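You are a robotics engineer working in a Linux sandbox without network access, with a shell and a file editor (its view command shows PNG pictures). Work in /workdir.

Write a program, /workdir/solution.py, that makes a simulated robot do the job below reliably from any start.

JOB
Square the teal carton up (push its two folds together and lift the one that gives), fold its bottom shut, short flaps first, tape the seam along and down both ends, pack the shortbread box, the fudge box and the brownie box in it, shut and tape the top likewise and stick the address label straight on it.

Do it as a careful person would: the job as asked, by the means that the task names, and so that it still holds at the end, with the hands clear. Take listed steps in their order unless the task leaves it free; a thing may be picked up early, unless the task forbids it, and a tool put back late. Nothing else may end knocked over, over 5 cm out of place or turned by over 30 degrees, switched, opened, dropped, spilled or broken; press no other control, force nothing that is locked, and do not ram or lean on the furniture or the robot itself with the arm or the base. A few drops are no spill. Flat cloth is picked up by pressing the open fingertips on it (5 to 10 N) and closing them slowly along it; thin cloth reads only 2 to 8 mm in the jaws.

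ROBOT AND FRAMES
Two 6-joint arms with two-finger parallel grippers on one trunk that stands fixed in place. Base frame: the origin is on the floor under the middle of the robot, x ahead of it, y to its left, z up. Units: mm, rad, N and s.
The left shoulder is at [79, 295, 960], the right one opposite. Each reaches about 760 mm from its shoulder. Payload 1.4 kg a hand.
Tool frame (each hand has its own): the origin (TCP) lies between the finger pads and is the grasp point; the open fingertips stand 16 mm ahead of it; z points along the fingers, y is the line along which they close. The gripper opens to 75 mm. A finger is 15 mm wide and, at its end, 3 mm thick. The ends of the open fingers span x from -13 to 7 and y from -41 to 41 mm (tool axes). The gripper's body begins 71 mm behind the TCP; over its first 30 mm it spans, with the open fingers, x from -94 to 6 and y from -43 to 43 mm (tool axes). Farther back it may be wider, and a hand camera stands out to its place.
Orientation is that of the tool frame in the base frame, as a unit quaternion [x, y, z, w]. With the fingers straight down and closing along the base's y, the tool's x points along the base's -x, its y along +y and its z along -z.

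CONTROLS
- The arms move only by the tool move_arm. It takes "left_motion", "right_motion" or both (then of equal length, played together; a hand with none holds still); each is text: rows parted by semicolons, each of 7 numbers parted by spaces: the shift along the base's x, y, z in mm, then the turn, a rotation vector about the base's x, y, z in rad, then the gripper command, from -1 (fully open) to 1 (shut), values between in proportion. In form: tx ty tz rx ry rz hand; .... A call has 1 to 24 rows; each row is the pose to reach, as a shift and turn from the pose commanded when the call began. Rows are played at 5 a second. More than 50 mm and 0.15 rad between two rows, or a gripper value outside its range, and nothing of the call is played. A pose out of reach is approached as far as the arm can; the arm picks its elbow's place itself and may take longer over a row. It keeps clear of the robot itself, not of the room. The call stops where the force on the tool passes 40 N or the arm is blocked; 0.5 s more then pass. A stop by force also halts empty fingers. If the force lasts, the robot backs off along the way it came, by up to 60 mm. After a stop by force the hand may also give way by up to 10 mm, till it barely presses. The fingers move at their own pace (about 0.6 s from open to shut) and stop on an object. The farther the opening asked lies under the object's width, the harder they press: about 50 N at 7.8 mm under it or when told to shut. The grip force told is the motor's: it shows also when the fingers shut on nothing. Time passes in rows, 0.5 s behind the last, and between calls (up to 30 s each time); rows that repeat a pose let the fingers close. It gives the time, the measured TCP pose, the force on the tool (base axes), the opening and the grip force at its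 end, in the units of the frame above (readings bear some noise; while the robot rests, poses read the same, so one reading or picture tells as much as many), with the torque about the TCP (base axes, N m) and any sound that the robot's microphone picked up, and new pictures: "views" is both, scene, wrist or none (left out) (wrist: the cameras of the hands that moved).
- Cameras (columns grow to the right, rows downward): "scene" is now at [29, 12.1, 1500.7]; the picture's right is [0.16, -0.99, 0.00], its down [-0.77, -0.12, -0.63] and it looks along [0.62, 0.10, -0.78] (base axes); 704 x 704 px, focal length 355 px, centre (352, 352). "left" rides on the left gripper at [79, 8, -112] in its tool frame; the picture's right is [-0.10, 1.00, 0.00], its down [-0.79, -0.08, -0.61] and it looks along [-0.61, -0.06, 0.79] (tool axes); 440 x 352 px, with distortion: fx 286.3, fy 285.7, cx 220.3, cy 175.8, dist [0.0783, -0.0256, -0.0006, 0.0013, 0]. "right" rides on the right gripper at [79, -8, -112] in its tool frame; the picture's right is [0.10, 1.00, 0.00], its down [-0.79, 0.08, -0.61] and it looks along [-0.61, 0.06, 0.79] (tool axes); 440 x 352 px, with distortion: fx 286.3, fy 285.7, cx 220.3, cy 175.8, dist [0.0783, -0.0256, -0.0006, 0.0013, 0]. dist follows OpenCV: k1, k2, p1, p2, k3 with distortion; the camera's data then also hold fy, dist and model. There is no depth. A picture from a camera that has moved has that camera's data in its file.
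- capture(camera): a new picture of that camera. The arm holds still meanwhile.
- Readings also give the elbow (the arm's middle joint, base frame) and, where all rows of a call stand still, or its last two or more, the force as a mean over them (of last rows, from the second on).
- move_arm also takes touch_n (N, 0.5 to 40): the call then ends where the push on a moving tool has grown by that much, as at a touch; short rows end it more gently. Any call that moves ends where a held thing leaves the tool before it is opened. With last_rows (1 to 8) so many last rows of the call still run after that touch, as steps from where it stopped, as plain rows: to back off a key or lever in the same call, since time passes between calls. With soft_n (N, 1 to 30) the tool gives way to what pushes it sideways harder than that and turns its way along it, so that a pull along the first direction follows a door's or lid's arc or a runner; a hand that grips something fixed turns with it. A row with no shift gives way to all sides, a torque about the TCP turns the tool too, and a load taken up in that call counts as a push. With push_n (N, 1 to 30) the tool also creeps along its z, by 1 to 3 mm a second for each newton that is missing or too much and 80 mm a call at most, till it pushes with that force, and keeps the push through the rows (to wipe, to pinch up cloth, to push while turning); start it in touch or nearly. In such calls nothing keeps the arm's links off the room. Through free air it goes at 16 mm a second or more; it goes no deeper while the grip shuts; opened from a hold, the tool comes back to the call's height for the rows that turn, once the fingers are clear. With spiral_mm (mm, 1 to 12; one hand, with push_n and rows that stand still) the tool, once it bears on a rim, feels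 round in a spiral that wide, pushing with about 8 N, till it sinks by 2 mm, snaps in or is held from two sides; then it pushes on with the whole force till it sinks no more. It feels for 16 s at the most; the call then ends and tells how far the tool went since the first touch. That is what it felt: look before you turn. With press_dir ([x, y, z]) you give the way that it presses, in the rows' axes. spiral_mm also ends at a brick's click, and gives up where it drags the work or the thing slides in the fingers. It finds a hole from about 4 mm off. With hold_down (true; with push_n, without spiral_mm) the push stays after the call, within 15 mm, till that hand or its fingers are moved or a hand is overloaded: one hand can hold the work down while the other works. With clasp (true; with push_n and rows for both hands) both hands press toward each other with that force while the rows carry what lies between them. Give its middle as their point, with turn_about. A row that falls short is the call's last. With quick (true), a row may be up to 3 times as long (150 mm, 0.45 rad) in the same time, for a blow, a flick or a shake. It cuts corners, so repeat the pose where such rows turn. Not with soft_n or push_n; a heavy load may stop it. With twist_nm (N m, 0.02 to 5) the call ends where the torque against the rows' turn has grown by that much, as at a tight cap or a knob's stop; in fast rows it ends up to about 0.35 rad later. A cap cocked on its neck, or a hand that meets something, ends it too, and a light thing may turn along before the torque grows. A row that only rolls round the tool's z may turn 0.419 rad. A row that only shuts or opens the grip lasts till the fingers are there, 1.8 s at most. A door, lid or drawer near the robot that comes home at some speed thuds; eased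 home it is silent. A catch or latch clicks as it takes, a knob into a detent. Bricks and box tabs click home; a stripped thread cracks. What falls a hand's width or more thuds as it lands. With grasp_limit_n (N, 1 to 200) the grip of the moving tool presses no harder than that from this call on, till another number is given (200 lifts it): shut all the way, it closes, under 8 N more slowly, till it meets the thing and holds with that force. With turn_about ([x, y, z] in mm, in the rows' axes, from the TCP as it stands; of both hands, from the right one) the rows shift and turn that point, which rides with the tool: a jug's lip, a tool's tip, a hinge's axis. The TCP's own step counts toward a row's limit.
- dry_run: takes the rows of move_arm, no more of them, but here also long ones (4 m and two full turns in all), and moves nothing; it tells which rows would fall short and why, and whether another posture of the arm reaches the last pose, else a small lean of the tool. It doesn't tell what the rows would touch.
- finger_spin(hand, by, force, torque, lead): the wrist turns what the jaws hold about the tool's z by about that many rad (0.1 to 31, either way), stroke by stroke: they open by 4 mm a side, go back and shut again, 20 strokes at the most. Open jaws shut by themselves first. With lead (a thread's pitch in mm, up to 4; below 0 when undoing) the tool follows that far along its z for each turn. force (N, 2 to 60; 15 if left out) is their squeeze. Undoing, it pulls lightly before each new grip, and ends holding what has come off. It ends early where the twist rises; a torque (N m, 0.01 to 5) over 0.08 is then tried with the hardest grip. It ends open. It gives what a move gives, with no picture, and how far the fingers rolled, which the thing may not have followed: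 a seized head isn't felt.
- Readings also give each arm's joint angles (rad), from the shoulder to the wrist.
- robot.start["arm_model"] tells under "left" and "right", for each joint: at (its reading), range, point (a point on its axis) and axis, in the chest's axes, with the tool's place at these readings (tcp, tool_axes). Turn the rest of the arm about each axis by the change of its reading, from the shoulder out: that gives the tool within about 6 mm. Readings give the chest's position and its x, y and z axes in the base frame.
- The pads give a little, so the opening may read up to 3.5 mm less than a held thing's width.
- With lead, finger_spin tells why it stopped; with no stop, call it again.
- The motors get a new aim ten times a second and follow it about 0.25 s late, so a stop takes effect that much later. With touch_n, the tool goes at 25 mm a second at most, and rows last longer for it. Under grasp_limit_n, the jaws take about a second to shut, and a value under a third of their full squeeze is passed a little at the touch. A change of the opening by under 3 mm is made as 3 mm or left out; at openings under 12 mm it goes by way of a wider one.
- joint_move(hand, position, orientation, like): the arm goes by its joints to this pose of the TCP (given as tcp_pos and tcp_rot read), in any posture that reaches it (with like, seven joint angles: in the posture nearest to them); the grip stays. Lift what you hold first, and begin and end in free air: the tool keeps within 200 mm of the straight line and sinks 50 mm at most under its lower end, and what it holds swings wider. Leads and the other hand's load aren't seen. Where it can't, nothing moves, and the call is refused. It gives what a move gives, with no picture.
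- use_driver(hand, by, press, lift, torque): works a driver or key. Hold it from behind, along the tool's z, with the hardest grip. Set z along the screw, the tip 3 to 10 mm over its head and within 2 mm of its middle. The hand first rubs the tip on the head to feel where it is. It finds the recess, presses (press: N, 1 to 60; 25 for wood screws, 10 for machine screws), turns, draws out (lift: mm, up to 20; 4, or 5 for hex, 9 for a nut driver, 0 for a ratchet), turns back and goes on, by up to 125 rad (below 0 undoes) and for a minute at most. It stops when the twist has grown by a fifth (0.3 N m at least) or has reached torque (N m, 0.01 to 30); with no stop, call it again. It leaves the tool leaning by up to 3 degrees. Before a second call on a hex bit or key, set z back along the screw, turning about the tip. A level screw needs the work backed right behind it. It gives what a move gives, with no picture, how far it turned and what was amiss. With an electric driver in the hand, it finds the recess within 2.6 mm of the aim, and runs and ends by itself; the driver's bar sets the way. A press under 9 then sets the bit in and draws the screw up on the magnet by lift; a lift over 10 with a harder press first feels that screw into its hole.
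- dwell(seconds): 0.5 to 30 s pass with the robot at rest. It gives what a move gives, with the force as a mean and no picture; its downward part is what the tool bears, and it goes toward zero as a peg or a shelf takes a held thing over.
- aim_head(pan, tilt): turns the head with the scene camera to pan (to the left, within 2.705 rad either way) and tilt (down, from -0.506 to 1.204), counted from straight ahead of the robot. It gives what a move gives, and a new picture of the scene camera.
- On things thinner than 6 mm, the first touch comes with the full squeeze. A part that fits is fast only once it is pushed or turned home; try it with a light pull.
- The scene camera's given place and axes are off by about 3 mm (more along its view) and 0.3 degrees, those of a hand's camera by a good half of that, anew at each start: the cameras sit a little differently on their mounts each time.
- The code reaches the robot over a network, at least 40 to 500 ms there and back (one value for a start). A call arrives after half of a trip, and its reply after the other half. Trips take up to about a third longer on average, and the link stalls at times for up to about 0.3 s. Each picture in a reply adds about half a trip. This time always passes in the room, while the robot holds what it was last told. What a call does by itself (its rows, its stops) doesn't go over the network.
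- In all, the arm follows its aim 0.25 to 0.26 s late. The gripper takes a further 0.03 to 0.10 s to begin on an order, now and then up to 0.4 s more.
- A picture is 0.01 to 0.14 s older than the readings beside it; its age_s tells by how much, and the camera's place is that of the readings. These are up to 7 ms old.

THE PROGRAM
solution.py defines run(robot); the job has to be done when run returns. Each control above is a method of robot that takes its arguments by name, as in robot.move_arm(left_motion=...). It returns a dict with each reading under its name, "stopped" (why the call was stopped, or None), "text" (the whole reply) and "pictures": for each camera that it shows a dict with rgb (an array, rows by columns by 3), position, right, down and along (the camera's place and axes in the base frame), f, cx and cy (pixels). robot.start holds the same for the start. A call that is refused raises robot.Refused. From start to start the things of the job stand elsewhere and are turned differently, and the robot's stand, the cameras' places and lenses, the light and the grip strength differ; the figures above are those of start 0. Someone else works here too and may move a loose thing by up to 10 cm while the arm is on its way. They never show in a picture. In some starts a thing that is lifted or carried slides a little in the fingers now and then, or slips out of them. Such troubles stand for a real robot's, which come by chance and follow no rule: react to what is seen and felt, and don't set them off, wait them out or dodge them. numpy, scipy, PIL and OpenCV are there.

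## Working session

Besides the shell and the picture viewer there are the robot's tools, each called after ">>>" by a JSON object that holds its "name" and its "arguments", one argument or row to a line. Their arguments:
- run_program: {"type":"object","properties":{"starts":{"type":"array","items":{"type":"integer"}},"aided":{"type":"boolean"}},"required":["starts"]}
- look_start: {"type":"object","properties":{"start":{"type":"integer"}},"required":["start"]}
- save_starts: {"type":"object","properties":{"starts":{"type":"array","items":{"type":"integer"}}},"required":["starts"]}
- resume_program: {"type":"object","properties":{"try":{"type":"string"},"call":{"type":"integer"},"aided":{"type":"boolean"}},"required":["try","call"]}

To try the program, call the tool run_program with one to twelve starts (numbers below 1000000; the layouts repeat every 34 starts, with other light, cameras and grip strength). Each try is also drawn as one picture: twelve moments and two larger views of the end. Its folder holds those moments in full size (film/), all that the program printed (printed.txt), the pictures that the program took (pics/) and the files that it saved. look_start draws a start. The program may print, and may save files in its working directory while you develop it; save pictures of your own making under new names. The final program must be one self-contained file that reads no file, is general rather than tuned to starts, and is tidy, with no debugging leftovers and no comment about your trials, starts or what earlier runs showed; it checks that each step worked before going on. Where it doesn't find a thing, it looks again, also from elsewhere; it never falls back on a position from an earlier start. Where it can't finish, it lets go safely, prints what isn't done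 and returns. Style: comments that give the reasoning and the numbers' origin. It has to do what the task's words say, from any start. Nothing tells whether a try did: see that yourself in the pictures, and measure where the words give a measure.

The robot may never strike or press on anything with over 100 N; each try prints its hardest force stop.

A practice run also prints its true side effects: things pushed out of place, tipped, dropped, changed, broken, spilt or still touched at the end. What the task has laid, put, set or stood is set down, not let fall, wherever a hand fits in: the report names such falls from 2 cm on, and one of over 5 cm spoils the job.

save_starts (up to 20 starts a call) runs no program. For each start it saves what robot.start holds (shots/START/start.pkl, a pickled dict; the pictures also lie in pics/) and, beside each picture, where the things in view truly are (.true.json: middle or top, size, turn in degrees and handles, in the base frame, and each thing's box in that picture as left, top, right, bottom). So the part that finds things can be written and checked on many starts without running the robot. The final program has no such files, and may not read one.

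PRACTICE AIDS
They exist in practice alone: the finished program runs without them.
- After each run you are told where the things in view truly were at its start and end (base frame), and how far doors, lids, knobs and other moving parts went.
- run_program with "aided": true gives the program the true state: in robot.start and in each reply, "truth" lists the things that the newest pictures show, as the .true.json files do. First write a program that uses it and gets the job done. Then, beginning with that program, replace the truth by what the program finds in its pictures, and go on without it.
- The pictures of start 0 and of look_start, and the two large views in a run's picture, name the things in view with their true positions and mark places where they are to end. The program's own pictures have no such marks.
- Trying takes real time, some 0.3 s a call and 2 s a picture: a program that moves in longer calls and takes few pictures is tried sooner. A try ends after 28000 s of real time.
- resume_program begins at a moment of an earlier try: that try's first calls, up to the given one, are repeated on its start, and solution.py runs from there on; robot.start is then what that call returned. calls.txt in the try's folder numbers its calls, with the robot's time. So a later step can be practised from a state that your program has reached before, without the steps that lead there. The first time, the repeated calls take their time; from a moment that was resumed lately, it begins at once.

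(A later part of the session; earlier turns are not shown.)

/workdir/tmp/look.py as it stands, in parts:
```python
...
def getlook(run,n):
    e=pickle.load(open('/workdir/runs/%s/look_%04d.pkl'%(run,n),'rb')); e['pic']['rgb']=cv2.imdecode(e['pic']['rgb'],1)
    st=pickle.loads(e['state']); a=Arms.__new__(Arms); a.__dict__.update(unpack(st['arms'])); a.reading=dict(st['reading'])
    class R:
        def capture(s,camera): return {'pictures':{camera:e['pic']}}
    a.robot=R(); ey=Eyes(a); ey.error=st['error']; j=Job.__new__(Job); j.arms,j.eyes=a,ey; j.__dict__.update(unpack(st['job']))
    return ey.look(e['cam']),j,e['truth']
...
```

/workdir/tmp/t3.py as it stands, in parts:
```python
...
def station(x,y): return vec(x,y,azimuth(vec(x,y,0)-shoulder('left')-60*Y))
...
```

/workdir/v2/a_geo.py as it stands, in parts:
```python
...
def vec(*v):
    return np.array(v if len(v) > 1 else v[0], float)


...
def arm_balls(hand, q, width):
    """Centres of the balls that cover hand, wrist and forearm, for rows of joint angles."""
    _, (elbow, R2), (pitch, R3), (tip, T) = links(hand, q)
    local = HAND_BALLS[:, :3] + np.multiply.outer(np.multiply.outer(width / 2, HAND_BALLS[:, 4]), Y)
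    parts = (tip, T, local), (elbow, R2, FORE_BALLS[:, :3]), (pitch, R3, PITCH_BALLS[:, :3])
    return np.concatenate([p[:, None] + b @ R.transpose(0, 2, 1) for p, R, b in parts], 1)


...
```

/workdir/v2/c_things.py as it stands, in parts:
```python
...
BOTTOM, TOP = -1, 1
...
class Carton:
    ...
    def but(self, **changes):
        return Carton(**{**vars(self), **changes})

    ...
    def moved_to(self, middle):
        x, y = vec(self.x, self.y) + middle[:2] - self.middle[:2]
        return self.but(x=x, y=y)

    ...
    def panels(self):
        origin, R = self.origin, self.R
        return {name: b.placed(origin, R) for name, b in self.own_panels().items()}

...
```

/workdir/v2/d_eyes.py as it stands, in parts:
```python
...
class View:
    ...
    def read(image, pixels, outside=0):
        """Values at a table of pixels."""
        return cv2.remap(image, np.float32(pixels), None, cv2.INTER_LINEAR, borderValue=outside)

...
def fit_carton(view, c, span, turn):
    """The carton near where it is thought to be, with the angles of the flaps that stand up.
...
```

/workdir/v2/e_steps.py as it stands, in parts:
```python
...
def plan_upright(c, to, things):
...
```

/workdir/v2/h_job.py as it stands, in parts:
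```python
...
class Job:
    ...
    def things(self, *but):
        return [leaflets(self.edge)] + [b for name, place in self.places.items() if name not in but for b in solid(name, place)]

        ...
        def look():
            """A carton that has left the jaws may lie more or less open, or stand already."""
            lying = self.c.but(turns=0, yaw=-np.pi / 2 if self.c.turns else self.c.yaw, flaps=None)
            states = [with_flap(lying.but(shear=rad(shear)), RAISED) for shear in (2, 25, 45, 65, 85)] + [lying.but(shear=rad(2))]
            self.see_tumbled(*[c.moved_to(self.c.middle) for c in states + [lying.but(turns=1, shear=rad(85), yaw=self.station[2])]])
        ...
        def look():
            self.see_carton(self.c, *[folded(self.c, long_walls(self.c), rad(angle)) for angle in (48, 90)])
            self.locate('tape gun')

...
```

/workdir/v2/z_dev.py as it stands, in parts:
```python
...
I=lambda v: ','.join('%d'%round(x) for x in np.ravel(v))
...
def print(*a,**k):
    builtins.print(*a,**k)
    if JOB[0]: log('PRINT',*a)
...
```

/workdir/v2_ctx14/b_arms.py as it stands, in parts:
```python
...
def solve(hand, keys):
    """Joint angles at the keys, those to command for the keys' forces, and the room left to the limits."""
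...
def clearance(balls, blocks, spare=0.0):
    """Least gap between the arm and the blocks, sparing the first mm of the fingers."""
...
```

```bash
cd /workdir && cat v2/z_dev.py; cat tmp/mk.sh tmp/lg.sh tmp/mkl.sh; cat tmp/look.py; cat tmp/lk.py
```

```text
import pickle,traceback,builtins
np.set_printoptions(precision=2,suppress=True,linewidth=170)
I=lambda v: ','.join('%d'%round(x) for x in np.ravel(v))
MARK=None; UPTO=99
LOGF=open('log.txt','a'); JOB=[None]; LOOKED=[]; TRUTH={}
def log(*a): builtins.print('%d'%JOB[0].arms.robot.n,*a,file=LOGF,flush=True)
class Count:
    def __init__(s,r,n=0): s.r=r; s.n=n; s.start=r.start; s.Refused=r.Refused
    def __getattr__(s,k):
        def f(**kw):
            s.n+=1; r=getattr(s.r,k)(**kw); h=[l for l in r['text'].splitlines() if l.startswith('heard')]
            if h and 'rip' not in h[0] or r.get('stopped'): log('   !',r.get('stopped'),*h)
            for l in r['text'].splitlines():
                if 'leant' in l or 'out of reach' in l: log('   !',l[:150])
            if r.get('truth') is not None and k=='capture': TRUTH.clear(); TRUTH.update({t['name']:t for t in r['truth']})
            return r
        return f
CLS={'Key':Key,'Block':Block,'Carton':Carton}
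def pack(o):
    if isinstance(o,dict): return {k:pack(v) for k,v in o.items()}
    if isinstance(o,list): return [pack(v) for v in o]
    if type(o).__name__ in CLS: return ('@',type(o).__name__,vars(o))
    return o
def unpack(o):
    if isinstance(o,dict): return {k:unpack(v) for k,v in o.items()}
    if isinstance(o,list): return [unpack(v) for v in o]
    if isinstance(o,tuple) and len(o)==3 and isinstance(o[0],str) and o[0]=='@': x=object.__new__(CLS[o[1]]); x.__dict__.update(o[2]); return x
    return o
def state(job):
    return pack({'arms':{k:v for k,v in vars(job.arms).items() if k not in('robot','reading')},'job':{k:v for k,v in vars(job).items() if k not in('arms','eyes')},'error':job.eyes.error,'reading':{k:v for k,v in job.arms.reading.items() if k.startswith(('left_','right_'))}})
OPP={'front':'back','back':'front','left':'right','right':'left'}
def true_carton(T,c0):
    out=[]
    for swap in (0,1):
        c=c0.but(); P={}; name=lambda w: OPP[w] if swap else w
        for n,t in T.items():
            w=n.split()
            if not n.startswith('teal carton') or 'centre' not in t: continue
            if n.endswith('flap'): k=(TOP if w[3]=='top' else BOTTOM),name(w[2]); c.flaps[k]=rad(t['now']); P[k]=t['centre']
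            elif n.endswith('wall'): c.shear=rad(180-t['now'] if w[2]=='back' else t['now']); P[name(w[2])]=t['centre']
            elif n=='teal carton': P[name('front')]=t['centre']
        def res(v):
            B=c.but(x=v[0],y=v[1],yaw=v[2]).panels()
            return np.r_[np.ravel([B[k].middle[:2]-p[:2] for k,p in P.items()]),0.01*(v[0]-c0.x),0.01*(v[1]-c0.y),3*(v[2]-c0.yaw)]
        r=least_squares(res,[c.x,c.y,c.yaw]); out.append((r.cost+50*abs(r.x[2]-c0.yaw),c.but(x=r.x[0],y=r.x[1],yaw=r.x[2])))
    return min(out,key=lambda o:o[0])[1]
def tell(c):
    e=upper_end(c); return '%s y%.0f t%d s%.0f f%s'%(I(c.middle[:2]),np.degrees(c.yaw),c.turns,np.degrees(c.shear),I(np.degrees([c.flaps[e if c.turns%2 else BOTTOM,w] for w in WALLS])))
def true_place(name):
    T=TRUTH
    if name in BOXES and name in T: return I([*T[name]['centre'],T[name]['yaw'],T[name].get('tilt',0)])
    if name=='label' and 'address label' in T: t=T['address label']; return I([*t['centre'],t['yaw']+90])
    if name=='tape gun' and 'red tape gun' in T: t=T['red tape gun']; return I([*(vec(t['centre'])+spin(2,rad(t['yaw']))@(GUN_CENTRE-vec(-141,46,0))),t['yaw']])
def wrapf(owner,name,after=None,before=None):
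    f=getattr(owner,name) if owner else globals()[name]
    def g(*a,**k):
        if before: before(*a,**k)
        r=f(*a,**k)
        if after: after(r,*a,**k)
        return r
    setattr(owner,name,g) if owner else globals().__setitem__(name,g)
def looked(v,eyes,cam='scene'):
    LOOKED.append(dict(n=eyes.arms.robot.n,cam=cam,truth=dict(TRUTH),state=pickle.dumps(state(JOB[0])),pic={k:(cv2.imencode('.png',np.asarray(x))[1] if k=='rgb' else x) for k,x in eyes.arms.reading['pictures'][cam].items()}))
    pickle.dump(LOOKED[-1],open('look_%04d.pkl'%LOOKED[-1]['n'],'wb')); LOOKED.clear()
wrapf(Eyes,'look',looked)
wrapf(Eyes,'calibrate',lambda r,e,*a: log('calib',tell(r[0]),'true',tell(true_carton(TRUTH,r[0])),I(100*r[1]),e.error['scene'][:3].round(1),*[np.degrees(e.arms.zero[h]).round(1) for h in HANDS]))
wrapf(None,'fit_carton',lambda r,v,c,span,turn: log('  carton',span,'%.2f'%r[1],tell(r[0]),'true',tell(true_carton(TRUTH,r[0]))))
wrapf(None,'fit',lambda r,v,m,around,span,turn: span in(20,30,40) and log('  fit',v.camera,span,I([*r[0][:2],np.degrees(r[0][2])]),'%.2f %.2f'%(r[1],v.coverage(m(*r[0])))))
placed=lambda name: name in JOB[0].places and I([*JOB[0].places[name][:2],np.degrees(JOB[0].places[name][2])])
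wrapf(Job,'locate',lambda r,j,name: log('locate',name,placed(name),'true',true_place(name)))
wrapf(Job,'look_again',lambda r,j,h,name,*a: log('again',h,name,placed(name),'true',true_place(name)))
wrapf(Job,'hold',before=lambda j,h,w,what: log('  hold',what,j.arms.opening(h)))
wrapf(Job,'see_label',lambda r,j: log('label',I([*r.middle[:2],np.degrees(azimuth(r.R[:,0]))]),'carton',tell(j.c),'true',true_place('label')))
wrapf(None,'taped',lambda r,v,c: log('taped',r,*[I([100*v.amount('teal',[lid(c)+tape_axes(c)@vec(x+dx,y,0) for dx in (-15,0,15) for y in ys]) for ys in ((-8,0,8),(-52,-44,44,52))]) for x in (-80,0,80)]))
wrapf(None,'stands_up',lambda r,v,c: log('  stands %.2f'%r))
wrapf(Job,'run_tape',lambda r,j: log('strip good',r))
wrapf(Roller,'go',lambda r,s,x,z,p,*a,**k: log('  roll %d,%d,%d'%(x,z,np.degrees(p)),I(s.place()),*[l[6:] for l in s.arms.reading['text'].splitlines() if l.startswith('heard')]))
for nm in 'slide_flat draw_nearer relay pry_flap swing lay_down stand_upright stand centre bend fold_short pivot_gun take_gun put_back shut_long run_tape pack_box take_label let_go'.split():
    if hasattr(Job,nm): wrapf(Job,nm,before=lambda j,*a,nm=nm: log(nm.upper(),*[x for x in a if isinstance(x,str)]))
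for nm,pick in dict(plan_pry=lambda r:I(r[2]),plan_swing=lambda r:(I(np.degrees(r[0][:5])),I(r[2])),plan_pivot=lambda r:I(r[1]),plan_bend=lambda r:(r[0],I(r[2])),plan_short=lambda r:I(r[1]),plan_lay_down=lambda r:I(r[1]),plan_upright=lambda r:(r[0],I(r[2]),r[3]),plan_steady=lambda r:I(r[1]),plan_rake=lambda r:(r[0],r[1],I(r[2])),plan_pack=lambda r:(r[0],I(r[2])),plan_label=lambda r:(r[0],I(r[2])),plan_relay=lambda r:r and (int(r[0]),r[1],r[2],r[3].round(2).tolist(),I(r[4].middle))).items():
    wrapf(None,nm,lambda r,*a,nm=nm,pick=pick,**k: log('  ',nm,pick(r)))
VERB=[0]
wrapf(Job,'run_tape',before=lambda j: log('  seam tip',I(j.arms.pose('left')[0]-j.arms.goal['left'].p),j.arms.opening('left'),j.arms.goal['left'].width))
def moved(r,arms,*a,**k):
    if VERB[0]:
        for h in HANDS:
            if h in k: g=arms.goal[h]; p,R=arms.pose(h); log('     ',h,'goal',I(g.p),'miss',I(p-g.p),I(np.degrees(to_vector(R@g.R.T))),'F',I(g.force),'w',arms.opening(h))
        if VERB[0]>1:
            JOB[0].eyes.look(); t=TRUTH.get('teal carton'); log('        true',t and (I(t['centre']),t['yaw'],t['tilt']),TRUTH.get('carton leaflet',{}).get('centre'))
wrapf(Arms,'move',moved)
wrapf(Job,'see_tumbled',lambda r,j,*a: log('tumbled',tell(j.c)))
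wrapf(Job,'draw_nearer',lambda *a:VERB.__setitem__(0,0),lambda *a:VERB.__setitem__(0,1))
wrapf(Job,'stand_upright',lambda *a:VERB.__setitem__(0,0),lambda *a:VERB.__setitem__(0,2))
wrapf(Job,'lay_down',lambda *a:VERB.__setitem__(0,0),lambda *a:VERB.__setitem__(0,2))
wrapf(Job,'let_go',before=lambda *a:VERB.__setitem__(0,0))
wrapf(None,'short_state',lambda r,c,h,tip: log('     ',h[0],I([np.degrees(r[0]),r[1]]),I(JOB[0].arms.goal[h].force)))
def print(*a,**k):
    builtins.print(*a,**k)
    if JOB[0]: log('PRINT',*a)
def run(robot):
    first=0
    if MARK is None: job=Job(Count(robot))
    else:
        n,first,st=pickle.loads(MARK); st=unpack(st); r=Count(robot,n); r.start={**st['reading'],**robot.start}
        job=Job(r); job.arms.__dict__.update(st['arms']); job.__dict__.update(st['job']); job.eyes.error=st['error']
    JOB[0]=job; done=[]
    try:
        if 'prelude' in globals(): prelude(job)
        for i,(name,step) in enumerate(job.steps()):
            if first<=i<UPTO:
                log('=====',i,name,job.arms.reading.get('clock')); step(); done.append('%d:%d'%(i+1,job.arms.robot.n))
                pickle.dump((job.arms.robot.n,i+1,state(job)),open('mark_%d.pkl'%(i+1),'wb'))
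    except Exception as e:
        print('TROUBLE',repr(e),[(f.name,f.lineno) for f in traceback.extract_tb(e.__traceback__) if f.name not in('g','<lambda>','run','attempt')])
    print(*done)
    job.arms.robot.aim_head(pan=0,tilt=-0.5)
#!/bin/bash
# mk.sh [upto] [markfile] [extra]
cd /workdir; cat v2/[a-h]_*.py v2/z_dev.py $3 > solution.py
echo "UPTO=${1:-99}" >> solution.py
if [ -n "$2" ]; then python3 -c "print('MARK=%r'%open('$2','rb').read())" >> solution.py; fi
python3 -m py_compile solution.py
#!/bin/bash
# lg.sh run from to [grep -v pattern]
awk -v a=$2 -v b=$3 '$1>=a && $1<=b' /workdir/runs/$1*/log.txt | grep -v "${4:-^[0-9]*   fit}" | cut -c1-${W:-140}
#!/bin/bash
# mkl.sh RUN n first upto [extra.py]: build a program that resumes at the look of call n
cd /workdir
python3 - <<PY
import pickle,glob
d=pickle.load(open(glob.glob('runs/$1*/look_%04d.pkl'%$2)[0],'rb'))
pickle.dump(($2,$3,pickle.loads(d['state'])),open('tmp/mark.pkl','wb'))
PY
tmp/mk.sh $4 tmp/mark.pkl $5
exec(open('/workdir/tmp/vlib.py').read())
import glob
def getlook(run,n):
    e=pickle.load(open('/workdir/runs/%s/look_%04d.pkl'%(run,n),'rb')); e['pic']['rgb']=cv2.imdecode(e['pic']['rgb'],1)
    st=pickle.loads(e['state']); a=Arms.__new__(Arms); a.__dict__.update(unpack(st['arms'])); a.reading=dict(st['reading'])
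    class R:
        def capture(s,camera): return {'pictures':{camera:e['pic']}}
    a.robot=R(); ey=Eyes(a); ey.error=st['error']; j=Job.__new__(Job); j.arms,j.eyes=a,ey; j.__dict__.update(unpack(st['job']))
    return ey.look(e['cam']),j,e['truth']
CLS={'Key':Key,'Block':Block,'Carton':Carton}
def unpack(o):
    if isinstance(o,dict): return {k:unpack(v) for k,v in o.items()}
    if isinstance(o,list): return [unpack(v) for v in o]
    if isinstance(o,tuple) and len(o)==3 and isinstance(o[0],str) and o[0]=='@': x=object.__new__(CLS[o[1]]); x.__dict__.update(o[2]); return x
    return o
def looks(run): return [int(f[-8:-4]) for f in sorted(glob.glob('/workdir/runs/%s/look_*.pkl'%run))]
"""lk.py run scale cols x y w h n... : crops of saved looks (wrist views whole)"""
import sys,pickle,cv2,numpy as np,glob
run=glob.glob('/workdir/runs/%s*'%sys.argv[1])[0]; sc=float(sys.argv[2]); cols=int(sys.argv[3]); x,y,w,h=map(int,sys.argv[4:8]); ims=[]
for n in sys.argv[8:]:
    r=run
    if '/' in n: r,n=n.split('/'); r=glob.glob('/workdir/runs/%s*'%r)[0]
    e=pickle.load(open(r+'/look_%04d.pkl'%int(n),'rb')); im=cv2.imdecode(e['pic']['rgb'],1)[...,::-1]
    im=im[y:y+h,x:x+w] if e['cam']=='scene' else im[:290]
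    im=cv2.resize(im,None,fx=sc*w/im.shape[1],fy=sc*w/im.shape[1],interpolation=cv2.INTER_CUBIC); im=(255*(im/255.)**0.8).astype('uint8')
    cv2.putText(im,n,(4,16),0,0.55,(0,0,255),2); ims.append(im)
H=max(i.shape[0] for i in ims);W=max(i.shape[1] for i in ims); ims=[cv2.copyMakeBorder(i,0,H-i.shape[0],0,W-i.shape[1],0) for i in ims]
while len(ims)%cols: ims.append(ims[0]*0)
cv2.imwrite('/workdir/tmp/s.png',np.vstack([np.hstack(ims[i:i+cols]) for i in range(0,len(ims),cols)]))
```

```bash
cd /workdir && W=170 tmp/lg.sh 106_start107 330 420; echo ------; W=170 tmp/lg.sh 106_start50 279 330
```

```text
330   carton 30 0.64 489,-132 y-43 t1 s90 f90,90,90,90 true 501,-125 y-44 t1 s90 f90,90,90,90
330   carton 140 0.64 488,-131 y-43 t1 s90 f90,90,90,90 true 501,-125 y-44 t1 s90 f90,90,90,90
330 taped True 0,84 0,100 0,100
330 ===== 5 turn the carton over 847.3
330 LAY_DOWN
330    plan_lay_down 51,33,79,29,88,24,57,106,12,83,137,33
332       left goal 357,-78,872 miss 5,-4,-2 1,0,0 F 0,0,0 w 0.0
332       right goal 544,-259,864 miss -1,-3,1 0,0,0 F 0,0,0 w 0.0
333         true ('554,-70,866', 131.0, 90) None
334   carton 12 0.74 488,-130 y-45 t1 s90 f90,90,90,90 true 496,-120 y-49 t1 s90 f90,90,90,90
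335       left goal 376,-95,872 miss -1,1,-1 0,0,0 F 5,-5,0 w 0.0
335       right goal 525,-242,864 miss 6,-4,-5 0,-2,0 F -5,5,0 w 0.0
336         true ('561,-74,866', 133.0, 90) None
338       left goal 411,-24,937 miss 10,0,16 -2,-3,2 F 3,-6,0 w 0.0
338       right goal 504,-213,929 miss 2,-8,-11 -1,1,-1 F -3,6,0 w 0.0
339         true ('482,-90,806', 118.0, 12) None
341       left goal 438,-11,871 miss 5,0,8 -1,-2,1 F 3,-6,0 w 0.0
341       right goal 531,-199,863 miss 7,-6,4 -1,-1,-1 F -3,6,0 w 0.0
342         true ('497,-101,742', 120.0, 0) None
343       left goal 427,12,871 miss -2,-1,-2 0,0,0 F 0,0,0 w 0.0
343       right goal 542,-221,863 miss 2,-1,-1 0,0,0 F 0,0,0 w 0.0
344         true ('496,-100,742', 120.0, 0) None
346   carton 90 0.67 448,-131 y-60 t1 s90 f90,90,90,90 true 430,-139 y-60 t1 s90 f90,90,90,90
346   carton 90 0.68 485,-107 y-60 t2 s90 f90,90,90,90 true 496,-100 y-60 t2 s90 f90,90,90,90
346   carton 90 0.70 447,-130 y-60 t3 s90 f-2,0,4,12 true 429,-138 y-60 t3 s90 f-2,0,4,12
349   carton 12 0.49 445,-131 y-60 t3 s90 f-2,-2,11,19 true 458,-121 y-67 t3 s90 f1,0,1,0
349   carton 12 0.73 486,-108 y-61 t2 s90 f90,90,90,90 true 496,-100 y-60 t2 s90 f90,90,90,90
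349   carton 12 0.23 445,-131 y-60 t1 s90 f90,90,90,90 true 467,-117 y-67 t1 s90 f90,90,90,90
352   carton 30 0.68 485,-107 y-60 t2 s90 f90,90,90,90 true 496,-100 y-60 t2 s90 f90,90,90,90
352 tumbled 485,-107 y-60 t2 s90 f90,90,90,90
352    plan_upright ('right', '25,33,110,21,125,32,71,151,119,26', array([-50.  ,  -0.82,   0.19]))
352 STAND_UPRIGHT right
353       right goal 374,-215,895 miss 1,1,2 -1,0,0 F 0,0,0 w 50.0
354         true ('496,-100,742', 120.0, 0) None
355   carton 12 0.65 482,-109 y-60 t2 s90 f90,90,90,90 true 496,-100 y-60 t2 s90 f90,90,90,90
356       right goal 427,-197,903 miss 0,-2,-3 0,1,0 F 0,0,0 w 0.0
357         true ('546,-81,742', 123.0, 0) [856.0, -249.0, 873.0]
357   hold flap 0.0
357 PRINT trying again: the flap is not in the jaws
357 LET_GO
362   carton 90 0.61 497,-115 y-57 t1 s90 f90,90,90,90 true 482,-123 y-56 t1 s90 f90,90,90,90
362   carton 90 0.68 534,-90 y-57 t2 s90 f90,90,90,90 true 546,-81 y-57 t2 s90 f90,90,90,90
362   carton 90 0.70 497,-114 y-56 t3 s90 f-1,1,4,12 true 482,-123 y-56 t3 s90 f-1,1,4,12
365   carton 12 0.58 501,-120 y-57 t3 s90 f7,8,-3,14 true 522,-98 y-51 t3 s90 f1,0,1,0
365   carton 12 0.96 537,-90 y-57 t2 s90 f90,90,90,90 true 546,-81 y-57 t2 s90 f90,90,90,90
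365   carton 12 0.31 495,-119 y-62 t1 s90 f90,90,90,90 true 528,-93 y-51 t1 s90 f90,90,90,90
368   carton 30 0.63 533,-91 y-58 t2 s90 f90,90,90,90 true 546,-81 y-58 t2 s90 f90,90,90,90
368   carton 140 0.64 532,-89 y-57 t2 s90 f90,90,90,90 true 546,-81 y-57 t2 s90 f90,90,90,90
368 tumbled 532,-89 y-57 t2 s90 f90,90,90,90
368    plan_upright ('right', '19,35,112,25,125,32,70,156,117,27', array([-50.  ,  -0.78,   0.18]))
368 STAND_UPRIGHT right
370       right goal 428,-205,895 miss 0,-1,1 0,0,0 F 0,0,0 w 50.3
371         true ('546,-81,742', 123.0, 0) None
372   carton 12 0.70 532,-92 y-58 t2 s90 f90,90,90,90 true 546,-81 y-57 t2 s90 f90,90,90,90
373       right goal 481,-183,903 miss -1,1,-3 0,1,0 F 0,0,0 w 3.1
374         true ('576,-69,744', 121.0, 1) None
374   hold flap 3.1
376       right goal 573,-119,901 miss 18,15,71 10,-13,-3 F 0,0,0 w 3.1
377         true ('549,-97,793', 129.0, 55) None
377   hold flap 3.1
378    ! stopped in row 3 (right hand): the held thing left the tool; the commanded pose is now the measured one
378 PRINT trying again: stopped in row 3 (right hand): the held thing left the tool; the commanded pose is now the measured one
378 LET_GO
384   carton 90 0.25 574,-81 y-66 t2 s90 f90,90,90,90 true 530,-85 y-66 t2 s90 f90,90,90,90
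384   carton 90 0.35 574,-68 y-79 t3 s90 f5,0,0,-3 true 605,-69 y-78 t3 s90 f5,0,0,-3
384   carton 190 0.38 636,-42 y-60 t2 s90 f90,90,90,90 true 530,-85 y-60 t2 s90 f90,90,90,90
384   carton 190 0.28 592,-60 y-59 t3 s90 f0,0,-1,3 true 596,-47 y-60 t3 s90 f0,0,-1,3
386   carton 12 0.07 637,-50 y-60 t2 s90 f90,90,90,90 true 587,-47 y-57 t2 s90 f90,90,90,90
386   carton 12 0.10 587,-69 y-65 t3 s90 f0,0,-6,3 true 573,-56 y-53 t3 s90 f36,-2,1,0
388   carton 30 0.37 635,-42 y-59 t2 s90 f90,90,90,90 true 530,-85 y-59 t2 s90 f90,90,90,90
388   carton 140 0.29 637,-44 y-61 t2 s90 f90,90,90,90 true 530,-85 y-61 t2 s90 f90,90,90,90
388 PRINT TROUBLE Trouble('the carton does not look as it should') [('turn_over', 2549), ('look', 2547), ('see_tumbled', 2508), ('see_carton', 1996)]
388 PRINT 1:88 2:168 3:209 4:274 5:330
------
279   carton 30 0.76 485,-140 y-42 t1 s90 f90,90,90,90 true 485,-140 y-42 t1 s90 f90,90,90,90
279 taped True 0,100 0,100 0,100
279 ===== 5 turn the carton over 812.3
279 LAY_DOWN
279    plan_lay_down 51,26,78,30,89,27,36,94,10,84,138,34
281       left goal 353,-88,871 miss 1,-2,-1 0,0,0 F 0,0,0 w 0.0
281       right goal 543,-266,863 miss -1,1,3 0,0,0 F 0,0,0 w 0.0
282         true None [767.0, -158.0, 873.0]
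283   carton 12 0.73 479,-135 y-42 t1 s90 f90,90,90,90 true 492,-136 y-42 t1 s90 f90,90,90,90
284       left goal 372,-105,871 miss -1,0,2 0,0,0 F 5,-5,0 w 0.0
284       right goal 525,-249,863 miss 3,-3,-4 0,-1,0 F -5,5,0 w 0.0
285         true None [767.0, -158.0, 873.0]
287       left goal 406,-52,937 miss 10,-2,20 -2,-3,1 F 3,-6,0 w 0.0
287       right goal 493,-243,929 miss 0,-5,-11 0,2,0 F -3,6,0 w 0.0
288         true None [767.0, -158.0, 873.0]
290       left goal 433,-39,870 miss 25,-3,54 -6,-9,2 F 3,-6,0 w 0.0
290       right goal 520,-231,862 miss 10,-7,8 0,-3,0 F -3,6,0 w 0.0
291         true None [767.0, -158.0, 873.0]
292       left goal 423,-17,870 miss 1,0,2 0,-1,0 F 0,0,0 w 0.0
292       right goal 531,-253,862 miss 1,-5,-3 0,0,0 F 0,0,0 w 0.0
293         true ('534,-96,783', 111.0, 21) None
296   carton 90 0.48 521,-139 y-93 t1 s90 f90,90,90,90 true 611,-100 y-93 t1 s90 f90,90,90,90
296   carton 90 0.35 556,-134 y-82 t2 s90 f90,90,90,90 true 534,-96 y-82 t2 s90 f90,90,90,90
296   carton 90 0.35 510,-137 y-80 t3 s90 f-2,0,1,-1 true 458,-109 y-80 t3 s90 f-2,0,1,-1
296   carton 190 0.44 521,-138 y-96 t1 s90 f90,90,90,90 true 610,-104 y-96 t1 s90 f90,90,90,90
296   carton 190 0.43 557,-139 y-83 t2 s90 f90,90,90,90 true 534,-96 y-83 t2 s90 f90,90,90,90
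296   carton 190 0.44 510,-142 y-83 t3 s90 f-3,1,-1,0 true 458,-106 y-83 t3 s90 f-3,1,-1,0
299   carton 12 0.21 495,-134 y-76 t3 s90 f-7,1,-5,1 true 532,-129 y-81 t3 s90 f1,0,1,1
299   carton 12 0.27 523,-130 y-95 t1 s90 f90,90,90,90 true 532,-129 y-58 t1 s90 f90,90,90,90
299   carton 12 0.22 545,-142 y-76 t2 s90 f90,90,90,90 true 543,-124 y-70 t2 s90 f90,90,90,90
302   carton 30 0.45 522,-137 y-94 t1 s90 f90,90,90,90 true 611,-102 y-94 t1 s90 f90,90,90,90
302   carton 140 0.45 522,-137 y-94 t1 s90 f90,90,90,90 true 611,-102 y-94 t1 s90 f90,90,90,90
302 PRINT TROUBLE Trouble('the carton does not look as it should') [('turn_over', 2550), ('look', 2547), ('see_tumbled', 2508), ('see_carton', 1996)]
302 PRINT 1:89 2:115 3:157 4:222 5:279
```

```bash
cd /workdir && python3 tmp/lk.py 106_start107 2 3 270 170 270 230 354 355 357 371 374 377 384 386 106_start50/288 106_start50/291 106_start50/296 106_start50/299
```

```text
(no output)
```

View /workdir/tmp/s.png

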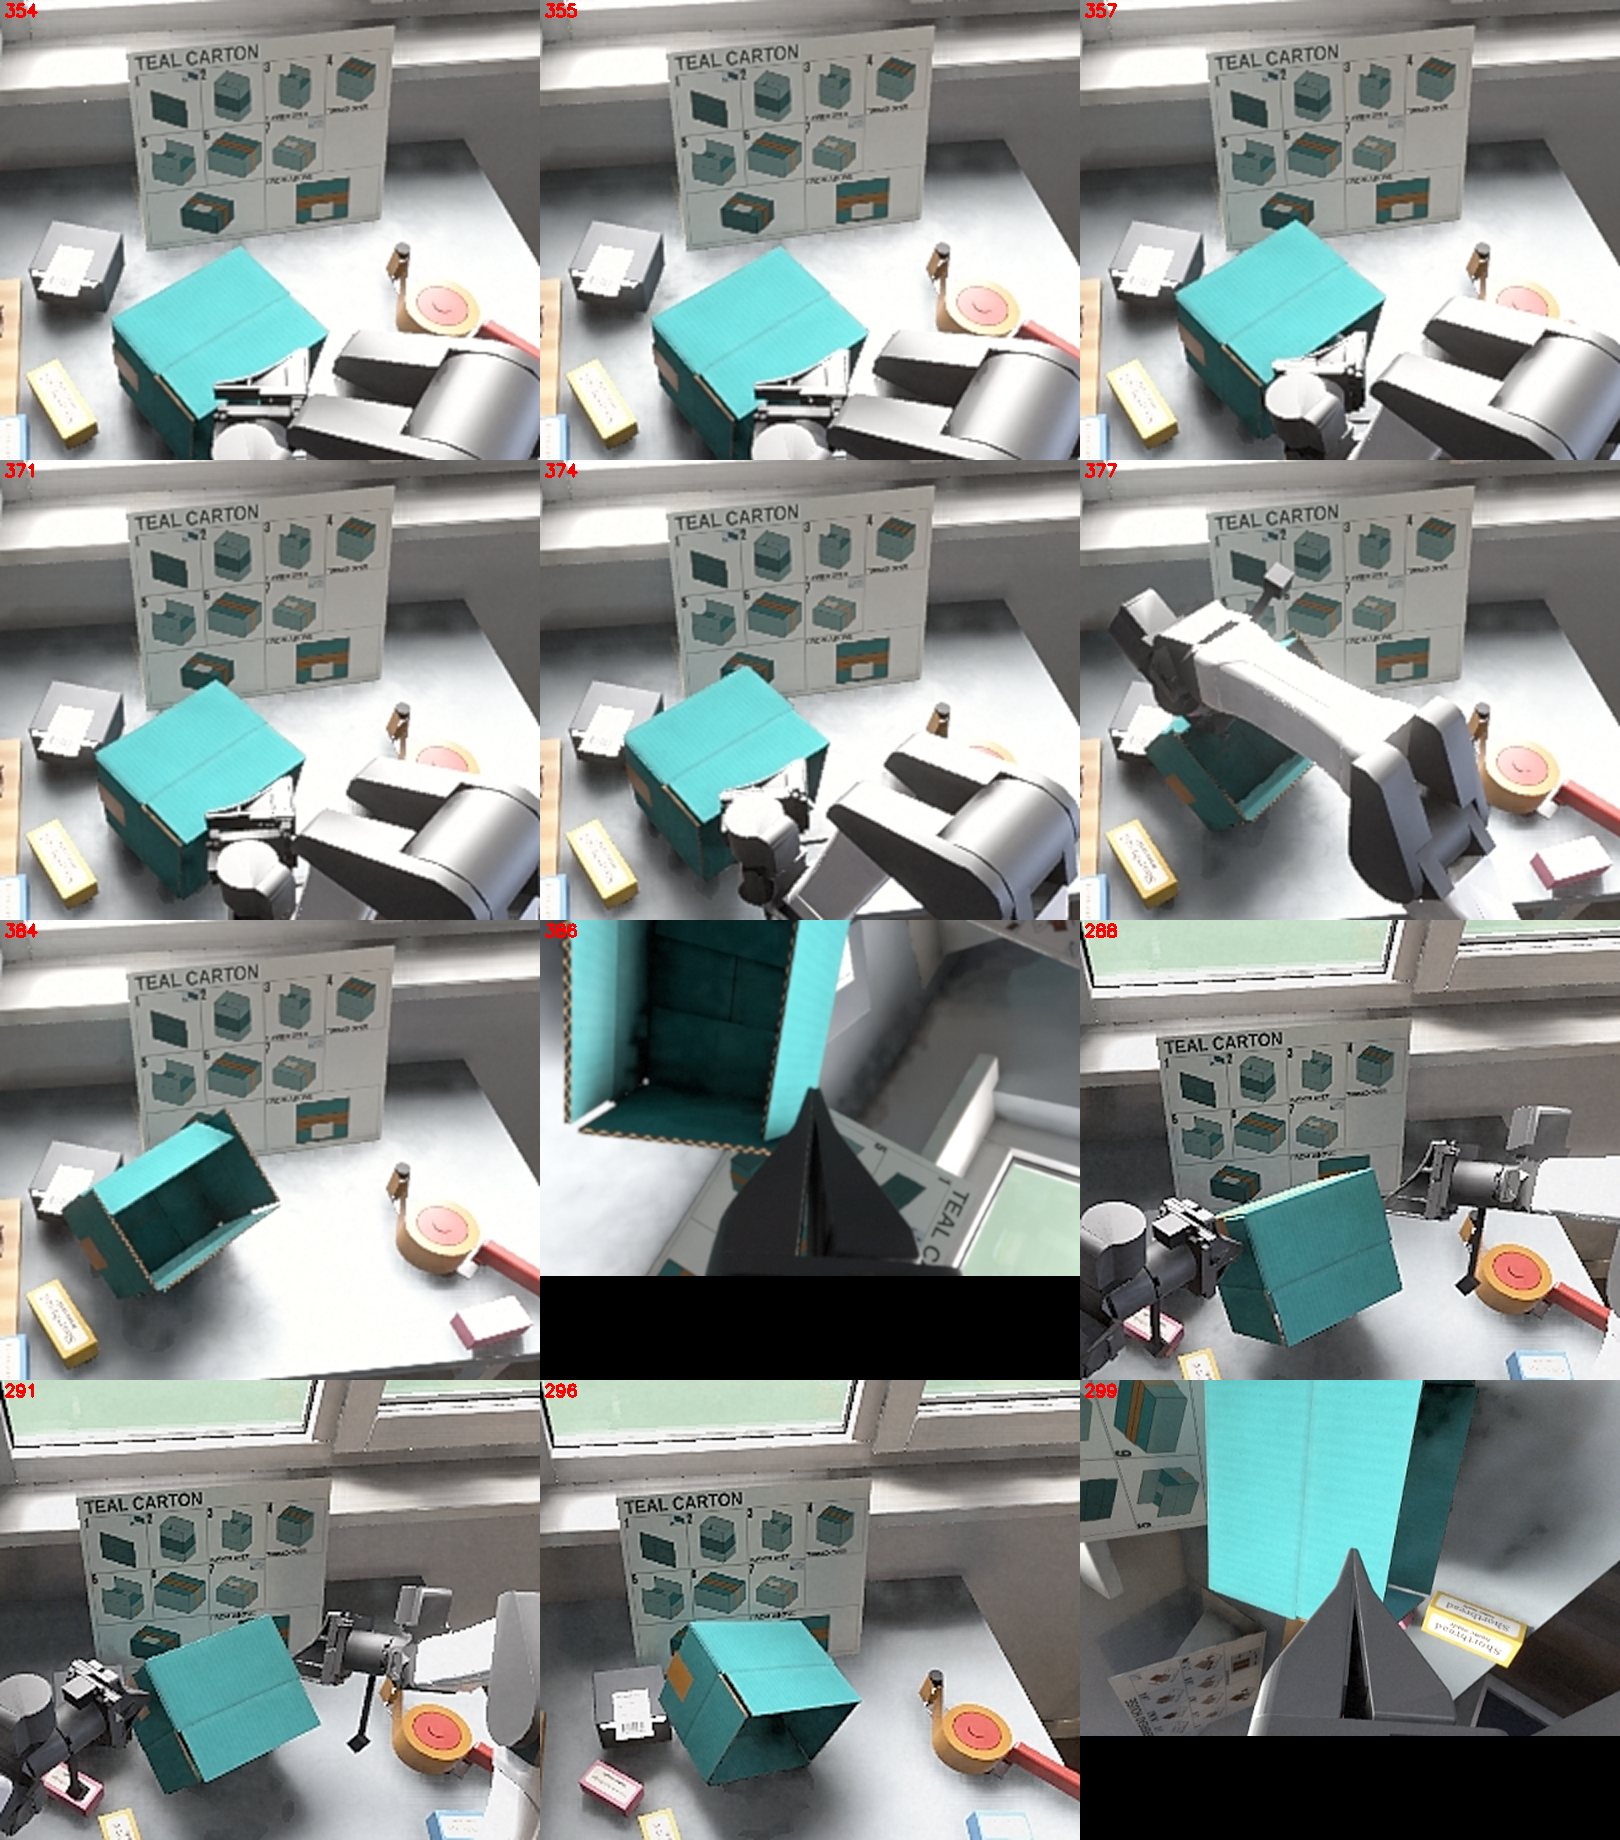

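```bash
cd /workdir && for r in runs/106_* runs/10[0-5]_* runs/09[0-9]_*; do [ -f $r/log.txt ] && awk -v r=$r '/===== 5/{on=1} /===== 6/{on=0} on && /plan_upright|STAND_UP|hold flap|PRINT|tumbled|LAY_DOWN/{print r, $0}' $r/log.txt | sed 's/runs\///' | cut -c1-150; done | head -120
```

```text
106_start107 330 LAY_DOWN
106_start107 352 tumbled 485,-107 y-60 t2 s90 f90,90,90,90
106_start107 352    plan_upright ('right', '25,33,110,21,125,32,71,151,119,26', array([-50.  ,  -0.82,   0.19]))
106_start107 352 STAND_UPRIGHT right
106_start107 357   hold flap 0.0
106_start107 357 PRINT trying again: the flap is not in the jaws
106_start107 368 tumbled 532,-89 y-57 t2 s90 f90,90,90,90
106_start107 368    plan_upright ('right', '19,35,112,25,125,32,70,156,117,27', array([-50.  ,  -0.78,   0.18]))
106_start107 368 STAND_UPRIGHT right
106_start107 374   hold flap 3.1
106_start107 377   hold flap 3.1
106_start107 378 PRINT trying again: stopped in row 3 (right hand): the held thing left the tool; the commanded pose is now the measured one
106_start107 388 PRINT TROUBLE Trouble('the carton does not look as it should') [('turn_over', 2549), ('look', 2547), ('see_tumbled', 2508), ('see_car
106_start107 388 PRINT 1:88 2:168 3:209 4:274 5:330
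106_start36 335 LAY_DOWN
106_start36 345 PRINT trying again: the carton slipped from between the hands
106_start36 357 tumbled 476,-118 y-86 t2 s90 f90,90,90,90
106_start36 357    plan_upright ('left', '30,17,129,31,125,58,62,181,112,22', array([32.97, -0.83,  0.23]))
106_start36 357 STAND_UPRIGHT left
106_start36 363   hold flap 2.9
106_start36 366   hold flap 2.6
106_start36 378 tumbled 489,-144 y-44 t3 s90 f4,2,-1,8
106_start50 279 LAY_DOWN
106_start50 302 PRINT TROUBLE Trouble('the carton does not look as it should') [('turn_over', 2550), ('look', 2547), ('see_tumbled', 2508), ('see_cart
106_start50 302 PRINT 1:89 2:115 3:157 4:222 5:279
106_start67 304 LAY_DOWN
106_start67 314 PRINT trying again: the carton slipped from between the hands
106_start67 326 tumbled 390,-114 y-66 t2 s90 f90,90,90,90
106_start67 326    plan_upright ('right', '7,-5,118,34,125,25,13,176,119,24', array([-50.  ,  -0.56,   0.21]))
106_start67 326 LAY_DOWN
106_start67 334 PRINT trying again: the carton slipped from between the hands
106_start67 346 tumbled 371,-109 y-62 t2 s90 f90,90,90,90
106_start67 346    plan_upright ('right', '2,-11,120,34,125,20,-1,176,118,24', array([-50.  ,  -0.56,   0.21]))
106_start67 346 LAY_DOWN
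106_start67 355 PRINT trying again: the carton slipped from between the hands
106_start67 367 tumbled 357,-121 y-57 t2 s90 f90,90,90,90
106_start67 367    plan_upright ('right', '2,-18,116,31,125,23,3,166,119,21', array([-50.  ,  -0.69,   0.24]))
106_start67 367 LAY_DOWN
106_start67 388 tumbled 464,-97 y-63 t2 s90 f90,90,90,90
106_start67 388    plan_upright ('right', '21,27,112,28,125,39,70,159,119,25', array([-50.  ,  -0.75,   0.2 ]))
106_start67 388 STAND_UPRIGHT right
106_start67 394   hold flap 3.3
106_start67 397   hold flap 2.7
106_start67 410 tumbled 480,-136 y-47 t3 s90 f3,4,1,6
106_start69 409 LAY_DOWN
106_start69 431 tumbled 495,-93 y-66 t2 s90 f90,90,90,90
106_start69 431    plan_upright ('right', '23,34,111,25,125,34,70,156,119,29', array([-50.  ,  -0.78,   0.16]))
106_start69 431 STAND_UPRIGHT right
106_start69 437   hold flap 3.1
106_start69 440   hold flap 2.7
106_start69 453 tumbled 503,-143 y-46 t3 s90 f2,3,3,7
106_start80 409 LAY_DOWN
106_start80 431 tumbled 489,-183 y-66 t2 s90 f90,90,90,90
106_start80 431    plan_upright ('right', '17,17,105,11,125,24,62,143,119,21', array([-50.  ,  -0.89,   0.24]))
106_start80 431 STAND_UPRIGHT right
106_start80 436   hold flap 33.9
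106_start80 436 PRINT trying again: the flap is not in the jaws
106_start80 447 tumbled 505,-181 y-83 t2 s90 f90,90,90,90
106_start80 447    plan_upright ('right', '23,38,111,31,125,23,72,169,119,29', array([-50.  ,  -0.67,   0.16]))
106_start80 447 STAND_UPRIGHT right
106_start80 453   hold flap 2.8
106_start80 456   hold flap 2.4
106_start80 469 tumbled 524,-206 y-46 t3 s90 f4,0,3,9
106_start94 345 LAY_DOWN
106_start94 368 tumbled 478,-102 y-61 t2 s90 f90,90,90,90
106_start94 368    plan_upright ('right', '22,30,111,23,125,35,71,154,119,28', array([-50.  ,  -0.8 ,   0.17]))
106_start94 368 STAND_UPRIGHT right
106_start94 374   hold flap 0.0
106_start94 374 PRINT trying again: the flap is not in the jaws
106_start94 385 tumbled 533,-84 y-54 t2 s90 f90,90,90,90
106_start94 385    plan_upright ('right', '21,40,113,25,125,34,71,156,117,25', array([-50.  ,  -0.78,   0.2 ]))
106_start94 385 STAND_UPRIGHT right
106_start94 391   hold flap 0.0
106_start94 391 PRINT trying again: the flap is not in the jaws
106_start94 402 tumbled 573,-65 y-54 t2 s90 f90,90,90,90
106_start94 402    plan_upright ('left', '46,29,121,31,125,54,54,150,113,36', array([ 2.68, -1.03,  0.09]))
106_start94 402 STAND_UPRIGHT left
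106_start94 408   hold flap 2.8
106_start94 411   hold flap 2.5
106_start94 423 tumbled 475,-131 y-46 t3 s90 f4,5,1,7
104_start37 331 LAY_DOWN
104_start37 346 tumbled 396,-99 y-124 t2 s90 f90,90,90,90
104_start37 346    plan_upright ('left', '-28,9,119,-8,125,10,72,181,112,21', array([-50.  ,  -0.83,   0.24]))
104_start37 346 LAY_DOWN
104_start37 364 tumbled 481,-128 y-69 t2 s90 f90,90,90,90
104_start37 364    plan_upright ('right', '26,29,110,26,125,34,71,157,119,28', array([-50.  ,  -0.77,   0.17]))
104_start37 364 STAND_UPRIGHT right
104_start37 368   hold flap 3.1
104_start37 370   hold flap 2.7
104_start37 381 PRINT TROUBLE Trouble('the carton does not look as it should') [('turn_over', 2522), ('look', 2518), ('see_tumbled', 2483), ('see_cart
104_start37 381 PRINT 5:331
090_start24 291 LAY_DOWN
090_start24 309 tumbled 475,-93 y-65 t2 s90 f90,90,90,90
090_start24 309 STAND_UPRIGHT
090_start24 309    plan_upright ('left', '36,23,125,27,125,54,70,139,113,24', array([ 3.69, -1.1 ,  0.21]))
090_start24 313   hold flap 2.8
090_start24 315   hold flap 2.6
090_start24 325 PRINT trying again: the carton does not look as it should
090_start24 332 PRINT TROUBLE Trouble('the carton does not look as it should') [('turn_over', 2458), ('look', 2450), ('see_tumbled', 2421), ('see_cart
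090_start24 332 PRINT 5:291
094_start35 336 LAY_DOWN
094_start35 353 tumbled 329,-148 y-64 t2 s90 f90,90,90,90
094_start35 353 STAND_UPRIGHT
094_start35 353    plan_upright ('right', '-23,-34,107,11,125,8,22,177,119,24', array([26.31, -0.54,  0.21]))
094_start35 354 PRINT trying again: right hand out of reach, approached as far as the arm can: row 24 (row 24: the arm would meet the robot's body; sh
094_start35 355 PRINT TROUBLE Short("right hand out of reach, approached as far as the arm can: row 1 (row 1: the arm would meet the robot's body; sho
094_start35 355 PRINT 1:74 2:143 3:210 4:275 5:336
094_start43 324 LAY_DOWN
094_start43 342 tumbled 466,-91 y-65 t2 s90 f90,90,90,90
094_start43 342 STAND_UPRIGHT
094_start43 342    plan_upright ('left', '36,20,125,26,125,55,67,139,113,24', array([ 1.26, -1.1 ,  0.21]))
094_start43 346   hold flap 2.7
094_start43 348   hold flap 2.7
094_start43 358 tumbled 468,-136 y-49 t3 s90 f4,1,0,7
094_start54 275 LAY_DOWN
094_start54 290 tumbled 463,-100 y-62 t2 s90 f90,90,90,90
094_start54 290 STAND_UPRIGHT
094_start54 290    plan_upright ('left', '48,15,125,27,125,65,64,139,113,21', array([ 3.69, -1.1 ,  0.24]))
094_start54 294   hold flap 2.9
094_start54 296   hold flap 2.7
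```

```bash
cd /workdir && cat tmp/sub.py tmp/vlib.py && cat > tmp/u1.py <<'E'
exec(open('/workdir/tmp/look.py').read())
for run,n in (('106_start107',352),('106_start107',368),('106_start36',357),('106_start67',388),('106_start69',431),('106_start80',431),('106_start80',447),('106_start94',368),('106_start94',402)):
    v,j,T=getlook(run,n); c,_=fit_carton(v,j.c,30,0.2)
    up=c.but(turns=3,yaw=j.station[2]).moved_to(j.station)
    hand,keys,m,vv=plan_upright(c,up,j.things())
    k=keys[1]; b=clearance(arm_balls(hand,solve(hand,[k])[0],vec([k.width])),[c.panels()[TOP,'front']],80)
    print(run,n,I(c.middle),int(np.degrees(c.yaw)),hand,vv.round(2),I(m),'body',int(b))
E
OMP_NUM_THREADS=1 python3 tmp/u1.py
```

```text
def sub(f,a,b,cnt=1):
    f='/workdir/v2/'+f; s=open(f).read(); assert a in s,(f,a); open(f,'w').write(s.replace(a,b,cnt))
def between(f,a,b,new):
    "replace from the start of a up to (not including) b"
    f='/workdir/v2/'+f; s=open(f).read(); i=s.index(a); j=s.index(b,i+1) if b else len(s); open(f,'w').write(s[:i]+new+s[j:])
exec(open('/workdir/tmp/lib2.py').read()); exec(open('/workdir/v2/x_dev.py').read())
def load(d):
    D=pickle.load(open(d+'/data.pkl','rb'))
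    for e in D: e['pic']['rgb']=cv2.imdecode(e['pic']['rgb'],1); e['T']={t['name']:t for t in e['truth'] or []}
    return D
def given(p): return vec(p['position']),axes(vec(p['along']),x=vec(p['right']))
def draw(v,parts,reach=3,sc=2,box=None):
    im=cv2.resize(np.uint8(np.clip(v.rgb*np.where(v.hidden[...,None],0.5,1),0,255))[...,::-1].copy(),None,fx=sc,fy=sc,interpolation=cv2.INTER_CUBIC)
    o,l,n,px,f=v.edges(parts,reach); h=v.pixels(places(parts,o,l)); P=lambda p: tuple(np.int32((p+0.5)*sc*16-8).tolist())
    for a,b,g in zip(h,px,f):
        if g: cv2.line(im,P(a),P(b),(0,255,255),1,16,4)
        cv2.circle(im,P(a),16,(255,0,255) if g else (0,0,255),-1,16,4)
    return im if box is None else im[int(box[1]*sc):int(box[3]*sc),int(box[0]*sc):int(box[2]*sc)]
def sheet(ims,cols,out='/workdir/tmp/s.png'):
    H=max(i.shape[0] for i in ims);W=max(i.shape[1] for i in ims); ims=[cv2.copyMakeBorder(i,0,H-i.shape[0],0,W-i.shape[1],0) for i in ims]
    while len(ims)%cols: ims.append(ims[0]*0)
    cv2.imwrite(out,np.vstack([np.hstack(ims[i:i+cols]) for i in range(0,len(ims),cols)]))
class Replay:
    "arms stand-in for a saved picture"
    def __init__(s): s.zero={h:np.zeros(6) for h in HANDS}; s.robot=s
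    def capture(s,camera): return {'pictures':{camera:s.e['pic']}}
    def note(s,r): return r
    def read_joints(s,h): return s.e['q'][h]
    def joints(s,h): return s.e['q'][h]+s.zero[h]
    def opening(s,h): return s.e['w'][h]
def see(eyes,e): eyes.arms.e=e; return eyes.look(e['cam'])
def calib(d,verbose=True):
    D=load(d); eyes=Eyes(Replay()); E=[e for e in D if e['tag'] in('first','cal')]; V=[see(eyes,e) for e in E]; c0=true_flat(D); t=time.time()
    c,sh=eyes.calibrate(V,find_flat(V[0])[0])
    if verbose: print(d[-7:],'%.1fs'%(time.time()-t),vec(c.x-c0.x,c.y-c0.y,np.degrees(c.yaw-c0.yaw)),I(sh*100),*[e[:3].round(1) for e in eyes.error.values()],'\n   ',*[np.degrees(eyes.arms.zero[h]) for h in HANDS])
    return D,eyes,V,c

def true_flat(D):
    P={}
    for e in D:
        for n,t in e['T'].items():
            w=n.split()
            if not n.startswith('teal carton') or 'centre' not in t: continue
            if n.endswith('flap'): P[(TOP if w[3]=='top' else BOTTOM),w[2]]=t['centre']
            elif n.endswith('wall'): P[w[2]]=t['centre']
            elif n=='teal carton': P['front']=t['centre']
    def res(v):
        B=Carton(*v).panels(); return np.ravel([B[k].middle[:2]-p[:2] for k,p in P.items()])
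    r=least_squares(res,[400,-100,-1.5]); assert r.fun.std()<1,r.fun
    return Carton(*r.x)
def drawres(v,parts,reach=3,sc=1.2,mag=6):
    im=cv2.resize(np.uint8(np.clip(v.rgb,0,255))[:280,:,::-1].copy(),None,fx=sc,fy=sc,interpolation=cv2.INTER_CUBIC)
    o,l,n,px,f=v.edges(parts,reach); h=v.pixels(places(parts,o,l)); P=lambda p: tuple(np.int32((p+0.5)*sc*16-8).tolist())
    for a,b,g in zip(h,px,f):
        if g: cv2.line(im,P(a),P(a+(b-a)*mag),(0,0,255),1,16,4)
        else: cv2.circle(im,P(a),16,(255,0,0),-1,16,4)
    return im
def find_flat(view): return [flat_at(*find(view,'carton',table_edge(view))[0][0])]
def shot(n):
    s=pickle.load(open('/workdir/shots/%d/start.pkl'%n,'rb')); a=Arms.__new__(Arms); a.reading=s
    e=dict(tag='start',cam='scene',pic=s['pictures']['scene'],q={h:a.read_joints(h) for h in HANDS},w={h:75 for h in HANDS},T=LAY[n%34]); return e
def true_xy(T,name):
    if name in BOXES and name in T: return vec(*T[name]['centre'][:2],rad(T[name]['yaw'])),np.pi
    if name=='label' and 'address label' in T: t=T['address label']; return vec(*t['centre'][:2],rad(t['yaw']+90)),2*np.pi
    if name=='tape gun' and 'red tape gun' in T: t=T['red tape gun']; G=spin(2,rad(t['yaw'])); return vec(*(vec(t['centre'])+G@(GUN_CENTRE-vec(-141,46,0)))[:2],rad(t['yaw'])),2*np.pi
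    if name=='tray' and 'swirl lollipop' in T: p=T['swirl lollipop']['centre']; return vec(p[0]+62,p[1],0),np.pi
    return None,None
RUNS=['075_start24','075_start39','075_start48','075_start65','074_start24','074_start45','074_start9']
def dataset(d):
    import os
    D=load('runs/'+d); eyes=Eyes(Replay()); f='/workdir/tmp/cal_%s.pkl'%d
    if not os.path.exists(f):
        D,eyes,V,c=calib('runs/'+d,0); pickle.dump((eyes.error,eyes.arms.zero),open(f,'wb'))
    eyes.error,eyes.arms.zero=pickle.load(open(f,'rb'))
    T={}
    for e in D[::-1]: T.update(e['T'])
    out=[]
    for e in D: T={**T,**e['T']}; out.append((e,see(eyes,e),T))
    return out
106_start107 352 485,-107,818 -60 right [-50.    -0.82   0.19] 25,33,110,21,125,32,71,151,119,26 body -28
106_start107 368 533,-91,818 -57 right [-50.    -0.78   0.18] 19,35,112,25,125,31,70,156,117,27 body -24
106_start36 357 476,-118,818 -85 left [32.97 -0.83  0.23] 30,17,129,31,125,58,62,181,112,22 body 24
106_start67 388 464,-97,818 -63 right [-50.    -0.75   0.2 ] 21,27,112,28,125,39,70,159,119,25 body -19
106_start69 431 495,-93,818 -66 right [-50.    -0.78   0.16] 23,34,111,25,125,34,70,156,119,29 body -23
106_start80 431 489,-183,818 -66 right [-50.    -0.89   0.24] 17,17,105,11,125,24,62,143,119,21 body -16
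106_start80 447 505,-182,818 -83 right [-50.    -0.63   0.13] 23,34,112,32,125,23,69,165,118,32 body -5
106_start94 368 478,-102,818 -60 right [-50.    -0.8    0.17] 22,30,111,23,125,35,71,154,119,28 body -26
106_start94 402 573,-65,818 -53 left [ 2.68 -1.03  0.09] 46,29,121,31,125,54,54,150,113,36 body 5
```

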